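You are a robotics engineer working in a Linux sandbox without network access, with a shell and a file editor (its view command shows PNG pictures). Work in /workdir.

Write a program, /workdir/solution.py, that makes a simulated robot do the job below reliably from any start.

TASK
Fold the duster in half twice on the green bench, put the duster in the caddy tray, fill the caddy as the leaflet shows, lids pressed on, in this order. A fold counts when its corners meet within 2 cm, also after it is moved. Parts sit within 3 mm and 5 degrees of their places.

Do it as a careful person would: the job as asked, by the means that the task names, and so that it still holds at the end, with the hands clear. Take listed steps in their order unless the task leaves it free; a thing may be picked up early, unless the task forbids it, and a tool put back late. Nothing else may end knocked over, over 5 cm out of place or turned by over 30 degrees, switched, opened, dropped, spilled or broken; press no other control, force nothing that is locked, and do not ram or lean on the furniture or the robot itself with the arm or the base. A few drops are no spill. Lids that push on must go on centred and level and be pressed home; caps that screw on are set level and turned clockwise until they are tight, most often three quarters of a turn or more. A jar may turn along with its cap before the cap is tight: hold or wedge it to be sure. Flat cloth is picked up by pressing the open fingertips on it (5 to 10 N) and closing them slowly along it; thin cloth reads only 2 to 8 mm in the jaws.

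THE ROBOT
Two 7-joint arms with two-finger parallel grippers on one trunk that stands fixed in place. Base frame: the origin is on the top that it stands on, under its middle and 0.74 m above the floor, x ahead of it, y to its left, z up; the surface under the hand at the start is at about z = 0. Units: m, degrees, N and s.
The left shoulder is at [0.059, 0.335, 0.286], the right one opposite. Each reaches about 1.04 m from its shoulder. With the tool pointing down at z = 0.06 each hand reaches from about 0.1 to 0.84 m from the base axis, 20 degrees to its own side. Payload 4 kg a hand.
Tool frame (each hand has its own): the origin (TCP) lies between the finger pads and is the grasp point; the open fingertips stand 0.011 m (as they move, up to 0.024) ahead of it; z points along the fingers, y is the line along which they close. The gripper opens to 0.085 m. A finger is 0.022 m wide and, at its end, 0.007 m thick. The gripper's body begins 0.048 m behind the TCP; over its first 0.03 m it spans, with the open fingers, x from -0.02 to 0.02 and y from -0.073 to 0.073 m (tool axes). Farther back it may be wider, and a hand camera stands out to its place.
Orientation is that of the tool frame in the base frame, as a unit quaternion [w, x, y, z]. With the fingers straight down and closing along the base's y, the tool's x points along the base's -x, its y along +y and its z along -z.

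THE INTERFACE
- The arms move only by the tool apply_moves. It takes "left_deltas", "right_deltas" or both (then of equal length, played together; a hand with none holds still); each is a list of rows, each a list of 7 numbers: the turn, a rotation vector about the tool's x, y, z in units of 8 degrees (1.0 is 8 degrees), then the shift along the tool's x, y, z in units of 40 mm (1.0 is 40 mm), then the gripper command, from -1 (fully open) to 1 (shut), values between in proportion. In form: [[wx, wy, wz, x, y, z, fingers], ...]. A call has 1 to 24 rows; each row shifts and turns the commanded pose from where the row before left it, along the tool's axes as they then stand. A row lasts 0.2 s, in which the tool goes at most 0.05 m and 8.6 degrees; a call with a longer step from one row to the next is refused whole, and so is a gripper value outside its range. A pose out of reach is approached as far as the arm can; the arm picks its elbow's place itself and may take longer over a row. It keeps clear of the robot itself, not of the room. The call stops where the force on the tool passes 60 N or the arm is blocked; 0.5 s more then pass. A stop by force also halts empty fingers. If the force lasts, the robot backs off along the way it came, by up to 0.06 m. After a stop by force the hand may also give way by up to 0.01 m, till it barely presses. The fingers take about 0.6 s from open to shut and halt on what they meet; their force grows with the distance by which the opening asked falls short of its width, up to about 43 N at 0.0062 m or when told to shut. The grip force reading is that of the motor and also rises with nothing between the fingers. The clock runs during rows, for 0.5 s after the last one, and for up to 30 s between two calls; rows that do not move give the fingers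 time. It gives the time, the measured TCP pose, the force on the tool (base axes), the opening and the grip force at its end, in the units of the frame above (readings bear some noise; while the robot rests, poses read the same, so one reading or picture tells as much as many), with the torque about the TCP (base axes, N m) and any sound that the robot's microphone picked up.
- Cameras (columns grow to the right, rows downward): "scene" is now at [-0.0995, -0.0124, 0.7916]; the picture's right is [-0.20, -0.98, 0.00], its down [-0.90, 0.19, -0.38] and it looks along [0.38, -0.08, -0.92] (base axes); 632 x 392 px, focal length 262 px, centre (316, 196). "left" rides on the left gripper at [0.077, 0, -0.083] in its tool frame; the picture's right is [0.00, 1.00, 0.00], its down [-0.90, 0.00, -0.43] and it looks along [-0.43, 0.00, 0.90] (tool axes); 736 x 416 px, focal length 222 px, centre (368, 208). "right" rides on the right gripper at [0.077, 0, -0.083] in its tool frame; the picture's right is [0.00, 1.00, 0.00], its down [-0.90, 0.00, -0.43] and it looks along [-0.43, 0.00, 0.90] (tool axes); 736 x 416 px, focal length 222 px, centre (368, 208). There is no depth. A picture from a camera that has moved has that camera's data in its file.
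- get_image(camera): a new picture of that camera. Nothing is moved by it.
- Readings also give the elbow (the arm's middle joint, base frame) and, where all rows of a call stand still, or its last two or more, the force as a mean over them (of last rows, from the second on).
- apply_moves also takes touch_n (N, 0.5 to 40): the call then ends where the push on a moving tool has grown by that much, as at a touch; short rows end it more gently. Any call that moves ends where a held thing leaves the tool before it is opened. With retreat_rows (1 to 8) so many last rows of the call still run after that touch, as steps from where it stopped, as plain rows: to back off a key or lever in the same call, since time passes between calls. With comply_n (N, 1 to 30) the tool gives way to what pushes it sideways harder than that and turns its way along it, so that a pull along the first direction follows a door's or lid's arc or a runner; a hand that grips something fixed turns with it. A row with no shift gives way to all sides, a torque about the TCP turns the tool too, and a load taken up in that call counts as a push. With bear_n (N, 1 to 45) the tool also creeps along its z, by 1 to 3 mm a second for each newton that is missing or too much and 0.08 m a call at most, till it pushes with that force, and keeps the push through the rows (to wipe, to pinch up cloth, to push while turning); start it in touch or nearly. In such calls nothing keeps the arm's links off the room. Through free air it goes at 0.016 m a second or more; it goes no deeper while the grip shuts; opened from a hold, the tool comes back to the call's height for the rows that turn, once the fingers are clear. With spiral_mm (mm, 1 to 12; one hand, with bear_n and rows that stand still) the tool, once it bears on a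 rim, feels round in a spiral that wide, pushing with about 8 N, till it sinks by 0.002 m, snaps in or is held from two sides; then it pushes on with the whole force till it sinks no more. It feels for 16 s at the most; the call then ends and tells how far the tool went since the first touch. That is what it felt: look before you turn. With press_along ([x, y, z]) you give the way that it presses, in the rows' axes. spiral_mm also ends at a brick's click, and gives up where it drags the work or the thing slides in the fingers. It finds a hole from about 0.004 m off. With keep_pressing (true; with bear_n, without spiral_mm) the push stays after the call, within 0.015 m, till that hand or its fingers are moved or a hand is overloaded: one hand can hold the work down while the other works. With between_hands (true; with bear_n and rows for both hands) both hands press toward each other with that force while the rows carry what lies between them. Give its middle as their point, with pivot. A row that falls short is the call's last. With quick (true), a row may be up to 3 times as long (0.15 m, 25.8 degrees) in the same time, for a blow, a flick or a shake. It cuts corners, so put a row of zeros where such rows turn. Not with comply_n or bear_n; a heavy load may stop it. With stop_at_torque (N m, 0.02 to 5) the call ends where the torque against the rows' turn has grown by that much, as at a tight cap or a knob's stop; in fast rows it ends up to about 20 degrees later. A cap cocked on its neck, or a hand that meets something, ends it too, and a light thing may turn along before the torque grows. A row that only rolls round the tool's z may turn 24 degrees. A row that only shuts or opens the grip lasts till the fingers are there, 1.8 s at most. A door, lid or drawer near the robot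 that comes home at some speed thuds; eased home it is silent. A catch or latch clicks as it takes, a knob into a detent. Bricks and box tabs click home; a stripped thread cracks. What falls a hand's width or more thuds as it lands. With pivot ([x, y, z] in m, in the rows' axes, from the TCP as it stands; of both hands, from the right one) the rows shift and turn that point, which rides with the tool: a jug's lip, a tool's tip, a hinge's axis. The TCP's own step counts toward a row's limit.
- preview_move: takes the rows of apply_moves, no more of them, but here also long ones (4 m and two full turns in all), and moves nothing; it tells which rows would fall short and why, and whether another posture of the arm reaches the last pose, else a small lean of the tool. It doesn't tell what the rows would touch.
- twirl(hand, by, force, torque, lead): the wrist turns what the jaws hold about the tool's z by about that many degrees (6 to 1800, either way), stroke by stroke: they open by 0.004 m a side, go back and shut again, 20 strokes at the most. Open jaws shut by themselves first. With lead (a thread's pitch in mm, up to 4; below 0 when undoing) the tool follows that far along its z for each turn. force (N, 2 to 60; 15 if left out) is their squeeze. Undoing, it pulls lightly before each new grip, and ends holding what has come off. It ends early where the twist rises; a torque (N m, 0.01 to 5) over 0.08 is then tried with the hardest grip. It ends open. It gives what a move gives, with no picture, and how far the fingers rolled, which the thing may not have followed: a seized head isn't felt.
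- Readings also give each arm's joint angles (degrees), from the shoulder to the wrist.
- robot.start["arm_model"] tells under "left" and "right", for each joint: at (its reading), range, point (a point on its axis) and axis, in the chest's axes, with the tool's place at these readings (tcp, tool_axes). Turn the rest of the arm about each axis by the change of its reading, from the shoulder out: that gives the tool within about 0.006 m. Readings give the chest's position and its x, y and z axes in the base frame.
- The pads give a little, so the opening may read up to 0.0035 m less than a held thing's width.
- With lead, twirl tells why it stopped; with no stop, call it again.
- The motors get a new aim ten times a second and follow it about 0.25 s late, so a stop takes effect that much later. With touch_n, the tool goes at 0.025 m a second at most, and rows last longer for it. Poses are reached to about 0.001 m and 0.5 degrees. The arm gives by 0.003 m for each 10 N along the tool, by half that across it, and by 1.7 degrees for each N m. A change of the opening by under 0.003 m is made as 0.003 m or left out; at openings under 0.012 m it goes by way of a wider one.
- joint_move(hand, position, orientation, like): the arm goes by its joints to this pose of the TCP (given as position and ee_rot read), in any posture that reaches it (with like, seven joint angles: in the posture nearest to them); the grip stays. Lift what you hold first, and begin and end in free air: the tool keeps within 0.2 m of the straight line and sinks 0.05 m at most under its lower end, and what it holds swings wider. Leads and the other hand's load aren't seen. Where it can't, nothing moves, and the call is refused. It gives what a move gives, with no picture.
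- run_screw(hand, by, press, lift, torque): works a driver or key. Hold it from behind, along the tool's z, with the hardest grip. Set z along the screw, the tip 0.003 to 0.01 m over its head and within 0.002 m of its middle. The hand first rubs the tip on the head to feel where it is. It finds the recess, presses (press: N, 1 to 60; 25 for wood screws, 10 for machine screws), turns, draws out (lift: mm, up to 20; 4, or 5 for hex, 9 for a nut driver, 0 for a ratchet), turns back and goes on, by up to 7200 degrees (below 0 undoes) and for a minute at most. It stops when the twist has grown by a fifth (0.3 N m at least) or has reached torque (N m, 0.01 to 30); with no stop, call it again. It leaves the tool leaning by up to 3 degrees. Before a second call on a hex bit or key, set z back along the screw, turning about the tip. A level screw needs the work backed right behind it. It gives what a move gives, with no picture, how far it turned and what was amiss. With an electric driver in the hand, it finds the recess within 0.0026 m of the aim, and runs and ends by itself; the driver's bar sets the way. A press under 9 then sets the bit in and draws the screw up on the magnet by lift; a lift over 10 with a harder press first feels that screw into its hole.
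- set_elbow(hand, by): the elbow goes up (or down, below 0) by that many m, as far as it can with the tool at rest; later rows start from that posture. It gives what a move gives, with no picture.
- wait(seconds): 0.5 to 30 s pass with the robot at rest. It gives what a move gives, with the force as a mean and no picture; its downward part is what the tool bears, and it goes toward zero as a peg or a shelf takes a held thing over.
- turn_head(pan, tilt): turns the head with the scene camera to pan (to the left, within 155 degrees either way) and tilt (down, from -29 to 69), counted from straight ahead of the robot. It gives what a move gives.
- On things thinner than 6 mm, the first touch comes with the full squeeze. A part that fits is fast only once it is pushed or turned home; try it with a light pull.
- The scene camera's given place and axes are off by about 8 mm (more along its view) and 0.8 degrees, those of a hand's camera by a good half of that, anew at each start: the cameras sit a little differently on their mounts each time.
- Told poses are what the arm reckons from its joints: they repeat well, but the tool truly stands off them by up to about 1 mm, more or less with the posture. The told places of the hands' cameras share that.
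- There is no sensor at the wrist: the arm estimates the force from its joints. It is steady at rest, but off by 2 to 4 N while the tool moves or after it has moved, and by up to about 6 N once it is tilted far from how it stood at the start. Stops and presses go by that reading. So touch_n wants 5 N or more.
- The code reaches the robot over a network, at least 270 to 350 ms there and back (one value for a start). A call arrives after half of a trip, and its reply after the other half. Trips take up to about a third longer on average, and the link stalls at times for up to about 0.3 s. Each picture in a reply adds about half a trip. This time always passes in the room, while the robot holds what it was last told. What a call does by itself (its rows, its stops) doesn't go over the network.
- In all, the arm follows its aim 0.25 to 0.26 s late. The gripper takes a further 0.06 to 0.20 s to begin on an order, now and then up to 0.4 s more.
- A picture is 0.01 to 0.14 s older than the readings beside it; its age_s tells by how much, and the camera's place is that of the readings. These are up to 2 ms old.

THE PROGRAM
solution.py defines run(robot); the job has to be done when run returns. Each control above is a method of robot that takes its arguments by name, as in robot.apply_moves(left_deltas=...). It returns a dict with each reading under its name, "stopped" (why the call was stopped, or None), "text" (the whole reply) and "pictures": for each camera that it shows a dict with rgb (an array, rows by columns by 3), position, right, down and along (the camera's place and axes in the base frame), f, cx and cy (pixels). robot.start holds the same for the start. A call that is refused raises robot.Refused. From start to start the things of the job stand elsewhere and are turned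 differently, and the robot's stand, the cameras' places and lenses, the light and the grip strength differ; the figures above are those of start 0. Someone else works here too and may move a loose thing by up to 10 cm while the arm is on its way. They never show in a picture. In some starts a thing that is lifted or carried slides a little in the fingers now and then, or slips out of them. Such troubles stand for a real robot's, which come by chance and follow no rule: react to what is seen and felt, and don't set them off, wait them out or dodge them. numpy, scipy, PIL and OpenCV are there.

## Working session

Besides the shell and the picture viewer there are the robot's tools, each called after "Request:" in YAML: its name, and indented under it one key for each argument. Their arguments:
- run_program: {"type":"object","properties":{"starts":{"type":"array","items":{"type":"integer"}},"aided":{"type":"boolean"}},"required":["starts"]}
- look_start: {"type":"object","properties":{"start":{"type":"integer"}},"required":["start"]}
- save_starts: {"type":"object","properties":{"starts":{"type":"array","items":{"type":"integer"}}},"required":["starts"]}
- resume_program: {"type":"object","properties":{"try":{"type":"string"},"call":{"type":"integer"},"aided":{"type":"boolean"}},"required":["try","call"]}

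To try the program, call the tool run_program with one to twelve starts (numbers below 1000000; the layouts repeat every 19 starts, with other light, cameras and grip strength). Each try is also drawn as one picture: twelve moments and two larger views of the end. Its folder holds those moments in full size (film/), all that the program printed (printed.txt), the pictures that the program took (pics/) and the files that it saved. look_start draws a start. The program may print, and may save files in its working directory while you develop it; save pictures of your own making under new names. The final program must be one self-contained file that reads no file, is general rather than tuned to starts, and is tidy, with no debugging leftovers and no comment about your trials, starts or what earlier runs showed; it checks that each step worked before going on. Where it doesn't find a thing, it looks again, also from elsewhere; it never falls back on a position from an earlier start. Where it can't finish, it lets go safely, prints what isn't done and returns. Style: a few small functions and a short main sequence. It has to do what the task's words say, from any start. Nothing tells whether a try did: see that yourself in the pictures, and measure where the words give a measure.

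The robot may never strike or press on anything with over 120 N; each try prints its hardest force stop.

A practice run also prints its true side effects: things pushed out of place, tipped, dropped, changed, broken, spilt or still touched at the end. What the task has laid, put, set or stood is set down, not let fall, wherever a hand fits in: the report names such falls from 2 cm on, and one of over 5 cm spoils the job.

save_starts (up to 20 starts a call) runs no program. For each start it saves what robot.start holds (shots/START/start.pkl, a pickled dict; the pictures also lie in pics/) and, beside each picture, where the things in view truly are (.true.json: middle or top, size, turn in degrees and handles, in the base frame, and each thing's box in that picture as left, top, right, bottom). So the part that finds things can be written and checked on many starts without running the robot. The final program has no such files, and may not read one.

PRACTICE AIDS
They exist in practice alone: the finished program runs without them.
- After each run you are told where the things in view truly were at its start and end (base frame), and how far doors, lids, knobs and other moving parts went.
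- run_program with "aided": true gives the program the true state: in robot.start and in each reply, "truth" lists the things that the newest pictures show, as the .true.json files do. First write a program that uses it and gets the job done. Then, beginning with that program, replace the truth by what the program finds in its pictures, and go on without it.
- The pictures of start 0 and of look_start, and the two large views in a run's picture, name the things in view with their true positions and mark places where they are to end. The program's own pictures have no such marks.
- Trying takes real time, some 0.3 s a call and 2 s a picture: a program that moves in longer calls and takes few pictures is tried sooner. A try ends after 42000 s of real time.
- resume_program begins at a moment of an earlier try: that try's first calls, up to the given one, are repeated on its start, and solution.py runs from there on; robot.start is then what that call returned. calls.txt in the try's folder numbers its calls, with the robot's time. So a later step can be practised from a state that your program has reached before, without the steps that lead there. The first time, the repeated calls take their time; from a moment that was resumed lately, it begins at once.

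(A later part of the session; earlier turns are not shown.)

```bash
cd /workdir && cat > src/40_see.py <<'E'
# ---------------------------------------------------------------- pictures

@dataclass
class Picture:
    """One camera picture with the camera's place."""
    rgb: np.ndarray
    camera: np.ndarray
    focal: float
    centre: np.ndarray
    free: np.ndarray    # pixels that the robot's own hand does not cover

    def project(self, points):
        local = (np.asarray(points) - self.camera[:3, 3]) @ self.camera[:3, :3]
        return local[..., :2] / np.maximum(local[..., 2:], 1e-3) * self.focal + self.centre

    def rays(self, pixels):
        flat = (np.asarray(pixels) - self.centre) / self.focal
        return unit(np.concatenate([flat, np.ones_like(flat[..., :1])], axis=-1) @ self.camera[:3, :3].T)

    def on_level(self, pixels, height):
        rays = self.rays(pixels)
        return self.camera[:3, 3] + rays * (height - self.camera[2, 3]) / np.minimum(rays[..., 2:], -1e-3)


def sample(image, pixels):
    """Image values at pixel places of any shape; 0 outside the image."""
    pixels = np.asarray(pixels, np.float32)
    flat = pixels.reshape(-1, 2)
    padded = np.r_[flat, np.zeros((-len(flat) % 512, 2), np.float32)].reshape(-1, 512, 2)
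    values = cv2.remap(image.astype(np.float32, copy=False), padded, None, cv2.INTER_LINEAR)
    return values.reshape(-1, *image.shape[2:])[:len(flat)].reshape(*pixels.shape[:-1], *image.shape[2:])


def look(rig, camera):
    shot = rig.robot.get_image(camera=camera)["pictures"][camera]
    axes = Rotation.from_matrix(np.transpose([shot["right"], shot["down"], shot["along"]])).as_matrix()
    frame = pose(shot["position"], axes) @ rig.mount.get(camera, np.eye(4))
    free = np.ones(shot["rgb"].shape[:2], np.uint8)
    if camera in HANDS:
        finger = np.array([(400, 372), (70, 350), (66, 330), (100, 300), (66, 270), (66, 228), (115, 228), (150, 275),
                           (215, 312), (270, 325), (368, 395), (368, 416), (0, 416), (0, 350)])[1:]
        for side in (1, -1):
            cv2.fillPoly(free, [np.int32(finger * [side, 1] + [shot["cx"], 0])], 0)
    return Picture(shot["rgb"].astype(np.float32), frame, shot["f"], np.array([shot["cx"], shot["cy"]]) - 0.5, free)


def blobs(mask, smallest=1):
    """Connected parts of a mask, largest first."""
    count, labels, stats, _ = cv2.connectedComponentsWithStats(mask.astype(np.uint8))
    areas = stats[:, cv2.CC_STAT_AREA]
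    return [labels == i for i in sorted(range(1, count), key=lambda i: -areas[i]) if areas[i] >= smallest]


def grown(mask, by):
    disc = cv2.getStructuringElement(cv2.MORPH_ELLIPSE, (2 * abs(by) + 1,) * 2)
    return (cv2.dilate if by > 0 else cv2.erode)(mask.astype(np.uint8), disc) > 0


E
cat > dev/exp1.py <<'E'
def tip(point,R): return pose(np.array(point)-R[:,2]*.0245,R)
def xy0(p,z=0): return np.array([p[0],p[1],z])
def pinch(rig,targets,opening=.035,bear=8,then={}):
    rig.jaws({h:opening for h in targets})
    low={}
    for h,(p,R) in targets.items():
        low[h]=tip(xy0(p,.003+.011*abs(R[2,0])),R)
        rig.travel(h,shifted(low[h],Z*.06),low[h],*then.get(h,[]))
    rig.glide({h:[low[h]] for h in targets},.08)
    g0=1-2*opening/.085
    rows=np.c_[np.zeros((13,6)),[g0,g0,g0,g0,*np.linspace(g0,1,8),1]]
    for h in targets: rig.opening[h]=0
    rig.play({h:rows for h in targets},bear_n=bear)
    for h in targets: info(rig,h,'pinched')
def release(rig,hands,away=np.zeros(3),w=.025):
    rig.jaws({h:w for h in hands},3)
    rig.glide({h:[shifted(rig.tool(h),Z*.03+away),shifted(rig.tool(h),Z*.1+away)] for h in hands},.12)
def overview(rig,c,tag):
    rig.jaws({'left':.085})
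    rig.travel('right',pose([c[0]-.05,c[1]+.1,.2],downward(-60,-10)))
    rig.travel('left',pose([c[0]+.03,c[1]+.43,.24],downward(0,-10)))
    return true_duster(rig,'left',tag)
def run(robot):
    rig=Rig(Spy(robot)); c=np.array(true_things(rig,'care caddy')[0]['centre']); rig.caddy=pose(c)
    try: cloth(rig,c)
    except Trouble as e: log('TROUBLE',e); print('TROUBLE',e)
def cloth(rig,c):
    Ym=c[1]+.43
    rig.glide({h:[pose(xy0(rig.tool(h)[:3,3],.2),downward())] for h in HANDS})
    C=true_duster(rig); m=np.array(true_things(rig,'duster')[0]['centre'])
    b=unit(xy0(m-C[3]))
    yaw=bearing(b)-90
    pinch(rig,{'left':(C[3]+b*.014,downward(yaw))})
    R=downward(yaw)
    rig.glide({'left':[tip(xy0(C[3],.05),R),tip([c[0]+.17,Ym-.04,.07],R)]},.12)
    rig.travel('right',pose([c[0]-.08,Ym-.15,.15],downward(-60,-20)))
    C=true_duster(rig,'right','pulled'); m=np.array(true_things(rig,'duster')[0]['centre'])
    e=unit(xy0(C[3]-C[0])); b=turn(Z,45)@e
    pinch(rig,{'right':(C[0]+b*.016,downward(bearing(e)+180-360*(bearing(e)>-150),-10))})
    look(rig,'right')
    RL,RR=downward(90,-40),downward(-90,-40)
    l,r=rig.tool('left'),rig.tool('right')
    half=.125
    rig.glide({'left':[tip([c[0]+.1,Ym+.07,.15],downward(90,-20)),tip([c[0]+.1,Ym+half,.3],RL)],'right':[tip([c[0]-.02,Ym-.08,.15],downward(-120,-20)),tip([c[0]+.1,Ym-half,.3],RR)]},.12)
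    true_duster(rig,'scene','hang'); info(rig,'left'); info(rig,'right')
    def both(x,z,lean): return {'left':tip([c[0]+x,Ym+half,z],downward(90,lean)),'right':tip([c[0]+x,Ym-half,z],downward(-90,lean))}
    way=[both(.2,.3,-40)]
    rig.glide({h:[w[h] for w in way] for h in HANDS},.08)
    way=[both(.17,.26,-40),both(.04,.12,-40),both(-.1,.012,-35)]
    rig.glide({h:[w[h] for w in way] for h in HANDS},.12)
    true_duster(rig,'scene','laid'); look(rig,'left')
    release(rig,HANDS)
    C=overview(rig,c,'flat')
    if true_things(rig,'duster')[0]['lies_open']<.9: return
    o=np.argsort(C[:,0]); near=sorted(o[:2],key=lambda i:-C[i,1]); far=sorted(o[2:],key=lambda i:-C[i,1])
    e=unit(xy0(C[far[0]]-C[far[1]])); d=unit(xy0(C[near].mean(0)-C[far].mean(0)))
    RL,RR=downward(bearing(e),0),downward(bearing(-e),-15)
    P={'left':C[far[0]]-e*.012+d*.008,'right':C[far[1]]+e*.012+d*.008}
    Q={'left':C[near[0]]-e*.012-d*.012,'right':C[near[1]]+e*.012-d*.012}
    pinch(rig,{'left':(P['left'],RL),'right':(P['right'],RR)},.03)
    true_duster(rig,'left','pinched'); look(rig,'right')
    def arch(p,q,R0,R1,peak):
        s=np.array([.04,.25,.5,.75,.95,1]); hz=np.array([.17,.65,1,.7,.2,0])*peak+np.array([0,0,0,0,.01,.01])
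        Rs=Slerp([0,1],Rotation.from_matrix([R0,R1]))(s).as_matrix()
        return [tip(xy0(p+(q-p)*a,z),R) for a,z,R in zip(s,hz,Rs)]
    rig.glide({'left':arch(P['left'],Q['left'],RL,downward(bearing(e),-30),.12),'right':arch(P['right'],Q['right'],RR,RR,.12)},.1)
    true_duster(rig,'left','over'); look(rig,'right'); log('Q',Q)
    release(rig,HANDS)
    C=overview(rig,c,'fold1')
    log('gaps',norm(C[far]-C[near]))
    Lm=(C[near[0]]+C[far[0]])/2-d*.07; Rm=(C[near[1]]+C[far[1]])/2-d*.07
    R=downward(bearing(e)-90,0)
    pinch(rig,{'left':(Lm-e*.008,R)},.035)
    true_duster(rig,'left','pinched2')
    rig.glide({'left':arch(Lm-e*.008,Rm+e*.012,R,R,.12)},.1)
    true_duster(rig,'left','over2'); log('Q',Rm+e*.012)
    release(rig,['left'])
    C=overview(rig,c,'fold2')
E
cat > dev/build.sh <<'E'
#!/bin/bash
cd /workdir; cat $(ls src/*.py | grep -v 99_) dev/devlib.py "$@" > solution.py; python3 -m py_compile solution.py
E
chmod +x dev/build.sh; dev/build.sh dev/exp1.py
```

```text
(no output)
```

Request:
run_program:
  starts: [0,1,5]
  aided: true

```text
start 0: the program ran to its end; ended at 21 s after 10 calls; force stops 0; side effects: duster is still touched; picture: runs/008_start0/film.png
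truly, at the start (base frame, m): duster middle [0.365, 0.42, 0.017], its own corners [[0.29, 0.347, 0.012], [0.268, 0.432, 0.014], [0.429, 0.43, 0.001], [0.409, 0.327, 0.001]], 25% lying open; green bench top [0.375, -0.085, 0.0], turned 90.0 degrees; caddy tray top [0.415, -0.028, 0.018], turned 90.0 degrees; small oil bottle middle [0.147, -0.386, 0.015], turned -90.0 degrees; small cleaner bottle middle [0.269, -0.431, 0.015], turned 180.0 degrees; small cream bottle middle [0.278, -0.203, 0.053], turned 119.0 degrees; polish tin middle [0.195, 0.052, 0.022], turned -177.0 degrees; polish tin middle [0.272, -0.048, 0.026], turned 83.0 degrees; shine brush middle [0.187, -0.301, 0.023], turned 127.0 degrees; polish knob middle [0.357, -0.447, 0.014], turned -37.0 degrees; polish lid middle [0.466, -0.357, 0.017], turned 21.0 degrees; polish lid middle [0.201, -0.122, 0.016], turned -10.0 degrees; care caddy middle [0.415, -0.107, 0.026], turned -90.0 degrees; caddy board middle [0.365, -0.155, 0.006], turned -90.0 degrees; caddy leaflet middle [0.664, -0.065, 0.133], turned -93.0 degrees
truly, at the end (base frame, m): duster middle [0.477, 0.36, 0.018], its own corners [[0.376, 0.256, 0.001], [0.318, 0.442, 0.001], [0.515, 0.376, 0.001], [0.584, 0.281, 0.066]], 55% lying open; green bench top [0.375, -0.085, 0.0], turned 90.0 degrees; caddy tray top [0.415, -0.028, 0.018], turned 90.0 degrees; small oil bottle middle [0.147, -0.386, 0.015], turned -90.0 degrees; small cleaner bottle middle [0.269, -0.431, 0.015], turned 180.0 degrees; small cream bottle middle [0.278, -0.203, 0.053], turned 119.0 degrees; polish tin middle [0.195, 0.052, 0.022], turned -177.0 degrees; polish tin middle [0.272, -0.048, 0.026], turned 83.0 degrees; shine brush middle [0.187, -0.301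, 0.023], turned 127.0 degrees; polish knob middle [0.357, -0.447, 0.014], turned -37.0 degrees; polish lid middle [0.466, -0.357, 0.017], turned 21.0 degrees; polish lid middle [0.201, -0.122, 0.016], turned -10.0 degrees; care caddy middle [0.415, -0.107, 0.026], turned -90.0 degrees; caddy leaflet middle [0.664, -0.065, 0.133], turned -93.0 degrees; caddy board middle [0.365, -0.155, 0.006], turned -90.0 degrees; leather coin purse middle [0.405, 0.596, 0.008], turned -4.0 degrees
TROUBLE the right arm has no clear way to [0.38 0.27 0.09]

start 1: the program ran to its end; ended at 22 s after 10 calls; force stops 0; side effects: duster is still touched; picture: runs/008_start1/film.png
truly, at the start (base frame, m): duster middle [0.391, 0.361, 0.022], its own corners [[0.322, 0.299, 0.005], [0.308, 0.387, 0.001], [0.439, 0.337, 0.025], [0.438, 0.268, 0.001]], 20% lying open; green bench top [0.325, -0.135, 0.0], turned 90.0 degrees; caddy tray top [0.365, -0.078, 0.018], turned 90.0 degrees; small oil bottle middle [0.414, -0.489, 0.015], turned 2.0 degrees; small cleaner bottle middle [0.264, -0.383, 0.053], turned -104.0 degrees; small cream bottle middle [0.31, -0.395, 0.053], turned -90.0 degrees; polish tin middle [0.184, 0.043, 0.021], turned -31.0 degrees; polish tin middle [0.175, -0.051, 0.026], turned -46.0 degrees; shine brush middle [0.185, -0.407, 0.028], turned -102.0 degrees; polish knob middle [0.26, -0.432, 0.035], turned 76.0 degrees; polish lid middle [0.192, -0.315, 0.017], turned -172.0 degrees; polish lid middle [0.178, -0.169, 0.017], turned -65.0 degrees; caddy leaflet middle [0.593, -0.259, 0.133], turned -90.0 degrees; care caddy middle [0.365, -0.157, 0.026], turned -90.0 degrees; caddy board middle [0.315, -0.205, 0.006], turned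 -90.0 degrees
truly, at the end (base frame, m): duster middle [0.453, 0.311, 0.023], its own corners [[0.337, 0.269, 0.001], [0.33, 0.384, 0.001], [0.55, 0.277, 0.042], [0.536, 0.233, 0.067]], 32% lying open; green bench top [0.325, -0.135, 0.0], turned 90.0 degrees; caddy tray top [0.365, -0.078, 0.018], turned 90.0 degrees; small oil bottle middle [0.414, -0.489, 0.015], turned 2.0 degrees; small cleaner bottle middle [0.264, -0.383, 0.053], turned -104.0 degrees; small cream bottle middle [0.31, -0.395, 0.053], turned -90.0 degrees; polish tin middle [0.184, 0.043, 0.021], turned -31.0 degrees; polish tin middle [0.175, -0.051, 0.026], turned -46.0 degrees; shine brush middle [0.185, -0.407, 0.028], turned -102.0 degrees; polish knob middle [0.26, -0.432, 0.035], turned 76.0 degrees; polish lid middle [0.192, -0.315, 0.017], turned -172.0 degrees; polish lid middle [0.178, -0.169, 0.017], turned -65.0 degrees; care caddy middle [0.365, -0.157, 0.026], turned -90.0 degrees; caddy board middle [0.315, -0.205, 0.006], turned -90.0 degrees; leather coin purse middle [0.355, 0.546, 0.008], turned -4.0 degrees; balm tin middle [0.225, 0.546, 0.008], turned -85.0 degrees
TROUBLE the right arm has no clear way to [0.35 0.28 0.09]

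start 5: the program ran to its end; ended at 33 s after 13 calls; force stops 0; side effects: duster is still touched; picture: runs/008_start5/film.png
truly, at the start (base frame, m): duster middle [0.403, 0.285, 0.016], its own corners [[0.307, 0.26, 0.001], [0.335, 0.347, 0.01], [0.473, 0.258, 0.001], [0.415, 0.185, 0.001]], 25% lying open; green bench top [0.375, -0.185, 0.0], turned 90.0 degrees; caddy tray top [0.415, -0.128, 0.018], turned 90.0 degrees; small oil bottle middle [0.269, -0.388, 0.053], turned 101.0 degrees; small cleaner bottle middle [0.571, -0.509, 0.015], turned -112.0 degrees; small cream bottle middle [0.47, -0.549, 0.015], turned -179.0 degrees; polish tin middle [0.208, -0.05, 0.026], turned -23.0 degrees; polish tin middle [0.192, -0.128, 0.021], turned -96.0 degrees; shine brush middle [0.194, -0.45, 0.025], turned 162.0 degrees; polish knob middle [0.315, -0.553, 0.014], turned -170.0 degrees; polish lid middle [0.228, -0.31, 0.017], turned 36.0 degrees; polish lid middle [0.25, -0.231, 0.017], turned 90.0 degrees; caddy leaflet middle [0.666, -0.244, 0.133], turned -91.0 degrees; care caddy middle [0.415, -0.207, 0.026], turned -90.0 degrees; caddy board middle [0.365, -0.255, 0.006], turned -90.0 degrees
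truly, at the end (base frame, m): duster middle [0.495, 0.239, 0.02], its own corners [[0.403, 0.136, 0.001], [0.351, 0.334, 0.001], [0.513, 0.221, 0.001], [0.582, 0.183, 0.066]], 46% lying open; green bench top [0.375, -0.185, 0.0], turned 90.0 degrees; caddy tray top [0.415, -0.128, 0.018], turned 90.0 degrees; small oil bottle middle [0.269, -0.388, 0.053], turned 101.0 degrees; small cleaner bottle middle [0.571, -0.509, 0.015], turned -112.0 degrees; small cream bottle middle [0.47, -0.549, 0.015], turned -179.0 degrees; polish tin middle [0.208, -0.05, 0.026], turned -23.0 degrees; polish tin middle [0.192, -0.128, 0.021], turned -96.0 degrees; polish lid middle [0.228, -0.31, 0.017], turned 36.0 degrees; polish lid middle [0.25, -0.231, 0.017], turned 90.0 degrees; care caddy middle [0.415, -0.207, 0.026], turned -90.0 degrees; caddy board middle [0.365, -0.255, 0.006], turned -90.0 degrees; leather coin purse middle [0.405, 0.496, 0.008], turned -4.0 degrees; caddy leaflet middle [0.666, -0.244, 0.133], turned -91.0 degrees; balm tin middle [0.275, 0.496, 0.008], turned -85.0 degrees
TROUBLE the right arm has no clear way to [0.41 0.15 0.09]
```

```bash
cd /workdir; for d in runs/008_*; do echo $d; cut -c1-230 $d/log.txt; done
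```

```text
runs/008_start0
[    2]  call 2 t 2.1 duster [[0.29, 0.347, 0.012], [0.268, 0.432, 0.014], [0.429, 0.43, 0.001], [0.409, 0.327, 0.001]] 0.25 0.056
[   19] pinched left call 6 t 12.3 p [0.4031, 0.3407, 0.0265] F [-0.3, 1.7, 7.2] w 0.0026 g 43.4 J [-13.4, 36.2, -16.4, 125.2, 28.1, 22.5, 128.1]
[   44] pulled call 9 t 18.8 duster [[0.376, 0.256, 0.001], [0.318, 0.442, 0.001], [0.515, 0.376, 0.001], [0.584, 0.281, 0.066]] 0.55 0.075
[   48] TROUBLE the right arm has no clear way to [0.38 0.27 0.09]
runs/008_start1
[    2]  call 2 t 1.5 duster [[0.322, 0.299, 0.005], [0.308, 0.387, 0.001], [0.439, 0.337, 0.025], [0.438, 0.268, 0.001]] 0.2 0.074
[   23] pinched left call 6 t 12.9 p [0.4327, 0.2803, 0.0259] F [-0.1, 1.4, 6.7] w 0.0023 g 28.6 J [-2.1, 37.7, -13.2, 119.5, 19.5, 24.9, 126.5]
[   47] pulled call 9 t 19.6 duster [[0.337, 0.269, 0.001], [0.33, 0.384, 0.001], [0.55, 0.277, 0.042], [0.536, 0.233, 0.067]] 0.32 0.08
[   53] TROUBLE the right arm has no clear way to [0.35 0.28 0.09]
runs/008_start5
[    2]  call 2 t 1.7 duster [[0.307, 0.26, 0.001], [0.335, 0.347, 0.01], [0.473, 0.258, 0.001], [0.415, 0.185, 0.001]] 0.25 0.05
[   21] pinched left call 6 t 11.7 p [0.4146, 0.1987, 0.0253] F [-0.4, 1.8, 8.0] w 0.0028 g 37.6 J [-8.6, 45.8, -42.4, 118.5, 53.5, 37.4, 102.2]
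[   98] pulled call 12 t 31.2 duster [[0.403, 0.136, 0.001], [0.351, 0.334, 0.001], [0.513, 0.221, 0.001], [0.582, 0.183, 0.066]] 0.46 0.084
[  104] TROUBLE the right arm has no clear way to [0.41 0.15 0.09]
```

```bash
cd /workdir; ls; ls src dev runs; wc -l src/*.py dev/*.py; cat src/10_geom.py src/20_arm.py
```

```text
__pycache__
dev
pics
runs
shots
solution.py
src
start0
v
dev:
base0.py
build.sh
devlib.py
exp1.py
g.py
kin0.py
mont.py
off.py
truth_tab.py

runs:
002_start0
003_start0
004_start0
005_start0
005_start1
005_start16
005_start5
006_start0
007_start2
008_start0
008_start1
008_start5

src:
10_geom.py
20_arm.py
30_rig.py
40_see.py
   81 src/10_geom.py
  101 src/20_arm.py
  179 src/30_rig.py
   58 src/40_see.py
   99 dev/base0.py
   31 dev/devlib.py
   78 dev/exp1.py
   14 dev/g.py
   35 dev/kin0.py
   15 dev/mont.py
   42 dev/off.py
   19 dev/truth_tab.py
  752 total
import itertools
from dataclasses import dataclass, field, replace

import cv2
import numpy as np
from scipy import ndimage, optimize
from scipy.spatial.transform import Rotation, Slerp

X, Y, Z = np.eye(3)
HANDS = ("left", "right")


class Trouble(Exception):
    """A step did not work out."""


# ---------------------------------------------------------------- geometry

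def norm(v):
    return np.linalg.norm(v, axis=-1)


def unit(v):
    v = np.asarray(v, float)
    return v / np.maximum(norm(v), 1e-12)[..., None]


def turn(axis, degrees):
    return Rotation.from_rotvec(unit(axis) * np.radians(degrees)).as_matrix()


def pose(position, rotation=np.eye(3)):
    frame = np.eye(4)
    frame[:3, :3], frame[:3, 3] = rotation, position
    return frame


def shifted(frame, by):
    return pose(frame[:3, 3] + by, frame[:3, :3])


def apply(frame, points):
    return np.asarray(points) @ np.swapaxes(frame[..., :3, :3], -1, -2) + (
        frame[..., None, :3, 3] if frame.ndim > 2 else frame[:3, 3])


def angle_between(a, b):
    return np.degrees(np.arccos(np.clip(np.sum(unit(a) * unit(b), -1), -1, 1)))


def heading(degrees):
    return turn(Z, degrees) @ X


def bearing(v):
    return np.degrees(np.arctan2(v[1], v[0]))


def downward(yaw=0.0, lean=0.0):
    """Tool axes with the fingers down. The camera looks towards `yaw`; `lean` tips the fingers that way too."""
    return turn(Z, yaw) @ turn(Y, -lean) @ np.diag([-1.0, 1.0, -1.0])


def spaced(frames, speed, spin, ease=True):
    """Cut a path of poses per hand into rows of 0.2 s that all hands play together."""
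    legs = [np.maximum(norm(np.diff(f[:, :3, 3], axis=0)) / speed, np.degrees(Rotation.from_matrix(
        np.swapaxes(f[:-1, :3, :3], 1, 2) @ f[1:, :3, :3]).magnitude()) / spin) for f in frames]
    times = np.r_[0, np.cumsum(np.max(legs, axis=0) + 1e-5)]
    count = int(np.ceil(times[-1] / 0.2 * (4 / 3 if ease else 1)))
    middle = np.arange(count) + 0.5
    pace = np.minimum(1, np.minimum(middle, count - middle) * 4 / count) if ease else np.ones(count)
    when = np.minimum(np.r_[0, np.cumsum(pace)] / pace.sum() * times[-1], times[-1])
    paths = []
    for f in frames:
        path = np.tile(np.eye(4), (count + 1, 1, 1))
        path[:, :3, :3] = Slerp(times, Rotation.from_matrix(f[:, :3, :3]))(when).as_matrix()
        path[:, :3, 3] = np.transpose([np.interp(when, times, f[:, k, 3]) for k in range(3)])
        paths.append(path)
    return paths


# ---------------------------------------------------------------- the arms and the room

FULL_OPEN = 0.085


def fingertip(opening):
    """How far the fingertips stand ahead of the TCP."""
    return float(np.interp(opening, [0, 0.02, 0.04, 0.06, 0.075, 0.085], [0.0245, 0.0242, 0.0227, 0.0195, 0.0153, 0.011]))


def hand_balls(opening):
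    """The gripper and its camera as balls (x, y, z, radius) in the tool frame."""
    half, tip = opening / 2, fingertip(opening)
    finger = [(x, half + 0.004 + 0.12 * back, tip - 0.004 - back, 0.004 + 0.12 * back)
              for back in (0, 0.008, 0.017, 0.027) for x in (-0.007 + 0.12 * back, 0.007 - 0.12 * back)]
    finger += [(0, half + 0.014, tip - 0.045, 0.015), (0, 0.034 + half / 2, tip - 0.07, 0.017),
               (0, 0.05, -0.078, 0.02), (0.05, 0.028, -0.16, 0.032), (0.085, 0.01, -0.09, 0.027)]
    finger = np.array(finger)
    return np.vstack([finger, finger * [1, -1, 1, 1], [(0, 0, -0.085, 0.039), (0, 0, -0.125, 0.042)]])


class Arm:
    """Kinematics of one arm; every method takes whole batches of joint angles."""

    def __init__(self, model, chest):
        self.zero = np.radians(model["at"])
        self.low, self.high = np.radians(model["range"]).T
        self.points, self.axes = np.add(model["point"], chest), unit(model["axis"])
        self.tool = pose(np.add(model["tcp"], chest), Rotation.from_matrix(np.transpose(model["tool_axes"])).as_matrix())
        self.twists = np.zeros((7, 4, 4))
        self.twists[:, :3, :3] = np.cross(np.eye(3), self.axes[:, None])
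        self.twists[:, :3, 3] = np.cross(self.points, self.axes)

    def forward(self, q):
        angle = (q - self.zero)[..., None, None]
        links = np.eye(4) + np.sin(angle) * self.twists + (1 - np.cos(angle)) * (self.twists @ self.twists)
        for i in range(1, 7):
            links[:, i] = links[:, i - 1] @ links[:, i]
        points = (links[..., :3, :3] @ self.points[..., None])[..., 0] + links[..., :3, 3]
        return links[:, 6] @ self.tool, points, (links[..., :3, :3] @ self.axes[..., None])[..., 0]

    def solve(self, goal, q, rounds):
        """Move the joints as little as possible towards the goal, as the arm itself does."""
        for _ in range(rounds):
            tool, points, axes = self.forward(q)
            twist = Rotation.from_matrix(goal[:3, :3] @ np.swapaxes(tool[:, :3, :3], 1, 2)).as_rotvec()
            error = np.c_[goal[:3, 3] - tool[:, :3, 3], 0.3 * twist]
            if norm(error).max() < 3e-4:
                break
            effect = np.concatenate([np.cross(axes, tool[:, None, :3, 3] - points), 0.3 * axes], axis=2)
            step = (effect @ np.linalg.solve(np.swapaxes(effect, 1, 2) @ effect + 1e-4 * np.eye(6), error[..., None]))[..., 0]
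            q = np.clip(q + step / np.maximum(1, np.abs(step).max(1, keepdims=True) / 0.4), self.low, self.high)
        return q, norm(error) < 1e-3

    def postures(self, goal):
        """A spread of elbow-up postures that reach the goal."""
        seeds = np.random.default_rng(0).uniform([-90, 10, -60, 60, -120, -20, -170], [90, 60, 60, 120, 120, 90, 170], (60, 7))
        q, reached = self.solve(goal, np.radians(seeds), 30)
        return q[reached & (self.forward(q)[1][:, 3, 2] > 0.33)]

    def slack(self, q):
        """Degrees left to the nearest joint stop or to the stretched elbow."""
        left = np.degrees(np.minimum(q - self.low, self.high - q))
        return (left - [8, 5, 8, 3, 8, 5, 8]).min(axis=-1).clip(max=np.degrees(q[..., 3]) - 18)

    def balls(self, q, hand):
        """The moving links and the hand as balls: centres per posture, and radii."""
        tool, points, _ = self.forward(q)
        share = np.linspace(0, 1, 7)[:, None]
        links = [points[:, a, None] * (1 - share) + points[:, b, None] * share for a, b in ((1, 3), (3, 5), (5, 6))]
        radii = np.r_[np.full(7, 0.06), np.linspace(0.06, 0.046, 7), np.linspace(0.05, 0.045, 7), hand[:, 3]]
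        return np.concatenate(links + [apply(tool, hand[:, :3])], axis=1), radii


def box_distance(points, low, high):
    outside = np.maximum(np.subtract(low, points), points - np.asarray(high))
    return norm(np.maximum(outside, 0)) + np.minimum(outside.max(axis=-1), 0)


def room_distance(points, caddy):
    """Distance from the furniture, which stands in a fixed way round the caddy."""
    p = points - [*caddy[:2], 0]
    boxes = [((0.028, -0.6, 0.66), (0.4, 0.49, 2)),                # wall shelves
             ((0.12, 0.42, 0.60), (0.4, 0.47, 2)), ((0.12, -0.44, 0.60), (0.4, -0.39, 2)),    # their brackets
             ((-0.21, -0.283, -1), (0.11, 0.187, 0.012)),           # board
             ((-0.098, -0.18, -1), (0.098, 0.0, 0.028)),            # caddy deck
             ((-0.098, -0.022, -1), (0.098, -0.016, 0.04)), ((-0.098, 0.174, -1), (0.098, 0.18, 0.04)),    # tray walls
             ((-0.098, -0.022, -1), (-0.092, 0.18, 0.04)), ((0.092, -0.022, -1), (0.098, 0.18, 0.04)),
             ((0.14, 0.77, -1), (0.4, 1.3, 0.27)), ((-0.2, 0.66, -1), (0.07, 0.75, 0.02))]    # the next table's things
    leaflet = np.maximum(box_distance(p, (0.115, -0.33, -1), (0.4, 0.27, 0.27)), (p - [0.115, 0, 0]) @ unit([-0.265, 0, 0.145]))
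    walls = np.minimum(np.minimum(0.37 - p[..., 0], p[..., 1] + 0.578), p[..., 2])
    post = box_distance(points, (-0.2, -0.045, -1), (0.05, 0.045, 1))
    return np.min([box_distance(p, *box) for box in boxes] + [leaflet, walls, post], axis=0)


def ball_gap(centres, radii, others, other_radii):
    """Smallest gap between two sets of balls, per posture."""
    square = (centres ** 2).sum(-1)[..., None] + (others ** 2).sum(-1)[..., None, :] - 2 * centres @ np.swapaxes(others, -1, -2)
    return (np.sqrt(np.maximum(square, 0)) - radii[:, None] - other_radii).min(axis=(-1, -2))
```

```bash
cd /workdir; cat src/30_rig.py src/40_see.py
```

```text
class Rig:
    """The robot with what it knows of its surroundings: it plans, moves and looks."""

    def __init__(self, robot):
        self.robot, self.state = robot, robot.start
        self.arms = {h: Arm(robot.start["arm_model"][h], robot.start["chest position"]) for h in HANDS}
        self.opening = dict.fromkeys(HANDS, FULL_OPEN)      # the opening last asked for
        self.load = dict.fromkeys(HANDS, np.zeros((0, 4)))  # balls round what each hand carries
        self.mount = dict.fromkeys(HANDS, np.eye(4))        # correction of each hand camera's told place
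        self.caddy = np.eye(4)
        self.clutter = np.zeros((0, 4))                     # balls round the loose things

    def tool(self, hand):
        w, x, y, z = self.state[hand + "_ee_rot"]
        return pose(self.state[hand + "_position"], Rotation.from_quat([x, y, z, w]).as_matrix())

    def joints(self, hand):
        return np.radians(self.state[hand + "_joint angles"])

    def width(self, hand):
        return self.state[hand + "_grip_width"]

    def force(self, hand):
        return np.array(self.state[hand + "_wrist_force"])

    # planning

    def body(self, hand, q, opening=None):
        opening = max(self.opening[hand], self.width(hand)) if opening is None else opening
        return self.arms[hand].balls(q, np.vstack([hand_balls(opening), self.load[hand]]))

    def clearance(self, hand, q, opening=None):
        """Smallest gap to the room, the loose things and the robot itself, per posture."""
        centres, radii = self.body(hand, q, opening)
        other = HANDS[hand == "left"]
        others, other_radii = self.body(other, self.joints(other)[None])
        columns = np.array([self.arms[h].points[1] - Z * z for h in HANDS for z in np.arange(0, 0.29, 0.04)])
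        gaps = [(room_distance(centres, self.caddy[:3, 3]) - radii).min(axis=1),
                ball_gap(centres, radii, others, other_radii + 0.01),
                ball_gap(centres[:, 11:], radii[11:], columns, np.full(len(columns), 0.056)),
                ball_gap(centres[:, 21:], radii[21:], centres[:, :7], radii[:7] - 0.005)]
        if len(self.clutter):
            gaps.append(ball_gap(centres, radii, self.clutter[:, :3], self.clutter[:, 3]))
        return np.min(gaps, axis=0)

    def follow(self, hand, q, frames, gap, opening=None):
        """Trace straight moves from each posture; gives the end postures and the joint slack (below 0: no good)."""
        arm, slack = self.arms[hand], np.full(len(q), 90.0)
        q, first = q.copy(), self.clearance(hand, q, opening)
        for row, frame in enumerate(spaced([np.array(frames)], 0.15, 50, ease=False)[0][1:]):
            live = slack >= 0
            if not live.any():
                break
            moved, reached = arm.solve(frame, q[live], 6)
            clear = self.clearance(hand, moved, opening) > np.minimum(gap, first[live] + 0.003 * (row - 1))
            fine = reached & clear & (np.abs(moved - q[live]).max(axis=1) < 0.45)
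            slack[live] = np.where(fine, np.minimum(slack[live], arm.slack(moved)), -1)
            q[live] = moved
        return q, slack

    def postures_for(self, hand, frames, opening=None):
        """The postures at the first pose from which the arm can go on through the others, best first."""
        q = self.arms[hand].postures(frames[0])
        q = q[(self.arms[hand].slack(q) > 0) & (self.clearance(hand, q, opening) > 0.002)] if len(q) else q
        if len(q) == 0:
            return q
        slack = np.minimum(self.arms[hand].slack(q), self.follow(hand, q, [frames[0], *frames], -0.002, opening)[1])
        merit = np.minimum(slack, 20) + 40 * self.arms[hand].forward(q)[1][:, 3, 2] - 3 * np.abs(q - self.joints(hand)).max(axis=1)
        return q[[i for i in np.argsort(-merit) if slack[i] > 0]]

    def straight_route(self, hand, frames):
        """Straight moves that bring the hand to the first pose in a posture fit for the others, if there are any."""
        here, q = self.tool(hand), self.joints(hand)[None]
        top = max(here[2, 3], frames[0][2, 3], 0.17)
        raised = [shifted(f, Z * (top - f[2, 3])) for f in (here, frames[0])]
        for route in ([frames[0]], [*raised, frames[0]]):
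            end, slack = self.follow(hand, q, [here, *route], 0.012)
            if slack[0] > 0 and self.follow(hand, end, [frames[0], *frames], -0.002)[1][0] > 2:
                return route
        return None

    def swing_route(self, hand, goals):
        """Postures, joined by clear joint moves, that end in one of the goal postures."""
        arm, q, rng = self.arms[hand], self.joints(hand), np.random.default_rng(1)
        gaps = [self.clearance(hand, p[None])[0] for p in (q, goals[0])]

        def clear(a, b):
            path = np.linspace(a, b, 3 + int(np.abs(b - a).max() / 0.06))
            away = np.minimum(np.abs(path - q).max(axis=1), np.abs(path[:, None] - goals).max(axis=2).min(axis=1))
            return (self.clearance(hand, path) > np.minimum(0.025, min(gaps) - 0.004 + 0.1 * away)).all()

        for goal in goals[:8]:
            if clear(q, goal):
                return [goal]
        for attempt in range(400):
            goal = goals[attempt % min(4, len(goals))]
            raised = (q + goal) / 2 + np.radians([0, -15, 0, -10, 0, 0, 0])
            vias = [np.clip(raised + side * (goal - q) + rng.normal(0, 0.15 + attempt / 500, 7), arm.low + 0.2, arm.high - 0.2)
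                    for side in ([0] if attempt < 100 else [-0.4, 0.4])]
            if all(clear(a, b) for a, b in zip([q, *vias], [*vias, goal])):
                return [*vias, goal]
        return None

    # moving

    def command(self, hand):
        return 1 - 2 * self.opening[hand] / FULL_OPEN

    def play(self, rows, **options):
        """Run rows, and make sure that nothing but a touch that was asked for cut them short."""
        for first in range(0, len(next(iter(rows.values()))), 24):
            self.state = self.robot.apply_moves(
                **{h + "_deltas": np.asarray(r, float)[first:first + 24].tolist() for h, r in rows.items()}, **options)
            stop = self.state["stopped"] or next((f"{k}: {v}" for k, v in self.state.items() if "out of reach" in k), None)
            if stop and "touch_n" in options and "as much as was asked" in stop:
                return True
            if stop:
                raise Trouble(stop)
        return False

    def glide(self, paths, speed=0.15, spin=30, **options):
        """Move hands together along straight legs, starting and ending gently. Tells whether a touch ended it."""
        frames = spaced([np.array([self.tool(h), *p]) for h, p in paths.items()], speed, spin, ease="touch_n" not in options)
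        rows = {}
        for hand, path in zip(paths, frames):
            steps = np.linalg.inv(path[:-1]) @ path[1:]
            rows[hand] = np.c_[Rotation.from_matrix(steps[:, :3, :3]).as_rotvec(degrees=True) / 8, steps[:, :3, 3] / 0.04,
                               np.full(len(steps), self.command(hand))]
        return self.play(rows, **options)

    def jaws(self, openings, rows=1, **options):
        """Bring the fingers to these openings, spread over so many rows."""
        moves = {}
        for hand, opening in openings.items():
            before = 1 - 2 * min(self.width(hand), FULL_OPEN) / FULL_OPEN
            self.opening[hand] = opening
            moves[hand] = np.c_[np.zeros((rows, 6)), np.linspace(before, self.command(hand), rows + 1)[1:].clip(-1, 1)]
        self.play(moves, **options)

    def swing(self, hand, goal):
        """Go to a posture by the joints, in pieces short enough to stay near the straight line."""
        q = self.joints(hand)
        tools = self.arms[hand].forward(np.linspace(q, goal, 15))[0]
        line = np.linspace(tools[0, :3, 3], tools[-1, :3, 3], 15)
        if norm(tools[:, :3, 3] - line).max() > 0.14 or tools[:, 2, 3].min() < line[:, 2].min() - 0.035:
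            self.swing(hand, (q + goal) / 2)
            return self.swing(hand, goal)
        x, y, z, w = Rotation.from_matrix(tools[-1, :3, :3]).as_quat().tolist()
        try:
            self.state = self.robot.joint_move(hand=hand, position=tools[-1, :3, 3].tolist(), orientation=[w, x, y, z],
                                               like=np.degrees(goal).tolist())
        except self.robot.Refused as refusal:
            raise Trouble(f"joint move refused: {refusal}") from None
        if self.state["stopped"]:
            raise Trouble(self.state["stopped"])

    def travel(self, hand, *frames, speed=0.2):
        """Go through free air to the first pose, in a posture from which straight moves lead through the others."""
        route = self.straight_route(hand, frames)
        if route:
            self.glide({hand: route}, speed, 40)
            return
        goals = self.postures_for(hand, frames)
        route = self.swing_route(hand, goals) if len(goals) else None
        if route is None:
            raise Trouble(f"the {hand} arm has no clear way to {frames[0][:3, 3].round(2)}")
        for q in route:
            self.swing(hand, q)
        self.settle(hand, frames[0], 0.002)

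    def settle(self, hand, frame, within=0.0005):
        """Take out what is left of the error after a move."""
        for _ in range(3):
            error = np.linalg.inv(self.tool(hand)) @ frame
            if norm(error[:3, 3]) < within and Rotation.from_matrix(error[:3, :3]).magnitude() < 12 * within:
                return
            self.glide({hand: [frame]}, 0.05, 15)


# ---------------------------------------------------------------- pictures

@dataclass
class Picture:
    """One camera picture with the camera's place."""
    rgb: np.ndarray
    camera: np.ndarray
    focal: float
    centre: np.ndarray
    free: np.ndarray    # pixels that the robot's own hand does not cover

    def project(self, points):
        local = (np.asarray(points) - self.camera[:3, 3]) @ self.camera[:3, :3]
        return local[..., :2] / np.maximum(local[..., 2:], 1e-3) * self.focal + self.centre

    def rays(self, pixels):
        flat = (np.asarray(pixels) - self.centre) / self.focal
        return unit(np.concatenate([flat, np.ones_like(flat[..., :1])], axis=-1) @ self.camera[:3, :3].T)

    def on_level(self, pixels, height):
        rays = self.rays(pixels)
        return self.camera[:3, 3] + rays * (height - self.camera[2, 3]) / np.minimum(rays[..., 2:], -1e-3)


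def sample(image, pixels):
    """Image values at pixel places of any shape; 0 outside the image."""
    pixels = np.asarray(pixels, np.float32)
    flat = pixels.reshape(-1, 2)
    padded = np.r_[flat, np.zeros((-len(flat) % 512, 2), np.float32)].reshape(-1, 512, 2)
    values = cv2.remap(image.astype(np.float32, copy=False), padded, None, cv2.INTER_LINEAR)
    return values.reshape(-1, *image.shape[2:])[:len(flat)].reshape(*pixels.shape[:-1], *image.shape[2:])


def look(rig, camera):
    shot = rig.robot.get_image(camera=camera)["pictures"][camera]
    axes = Rotation.from_matrix(np.transpose([shot["right"], shot["down"], shot["along"]])).as_matrix()
    frame = pose(shot["position"], axes) @ rig.mount.get(camera, np.eye(4))
    free = np.ones(shot["rgb"].shape[:2], np.uint8)
    if camera in HANDS:
        finger = np.array([(400, 372), (70, 350), (66, 330), (100, 300), (66, 270), (66, 228), (115, 228), (150, 275),
                           (215, 312), (270, 325), (368, 395), (368, 416), (0, 416), (0, 350)])[1:]
        for side in (1, -1):
            cv2.fillPoly(free, [np.int32(finger * [side, 1] + [shot["cx"], 0])], 0)
    return Picture(shot["rgb"].astype(np.float32), frame, shot["f"], np.array([shot["cx"], shot["cy"]]) - 0.5, free)


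def blobs(mask, smallest=1):
    """Connected parts of a mask, largest first."""
    count, labels, stats, _ = cv2.connectedComponentsWithStats(mask.astype(np.uint8))
    areas = stats[:, cv2.CC_STAT_AREA]
    return [labels == i for i in sorted(range(1, count), key=lambda i: -areas[i]) if areas[i] >= smallest]


def grown(mask, by):
    disc = cv2.getStructuringElement(cv2.MORPH_ELLIPSE, (2 * abs(by) + 1,) * 2)
    return (cv2.dilate if by > 0 else cv2.erode)(mask.astype(np.uint8), disc) > 0
```

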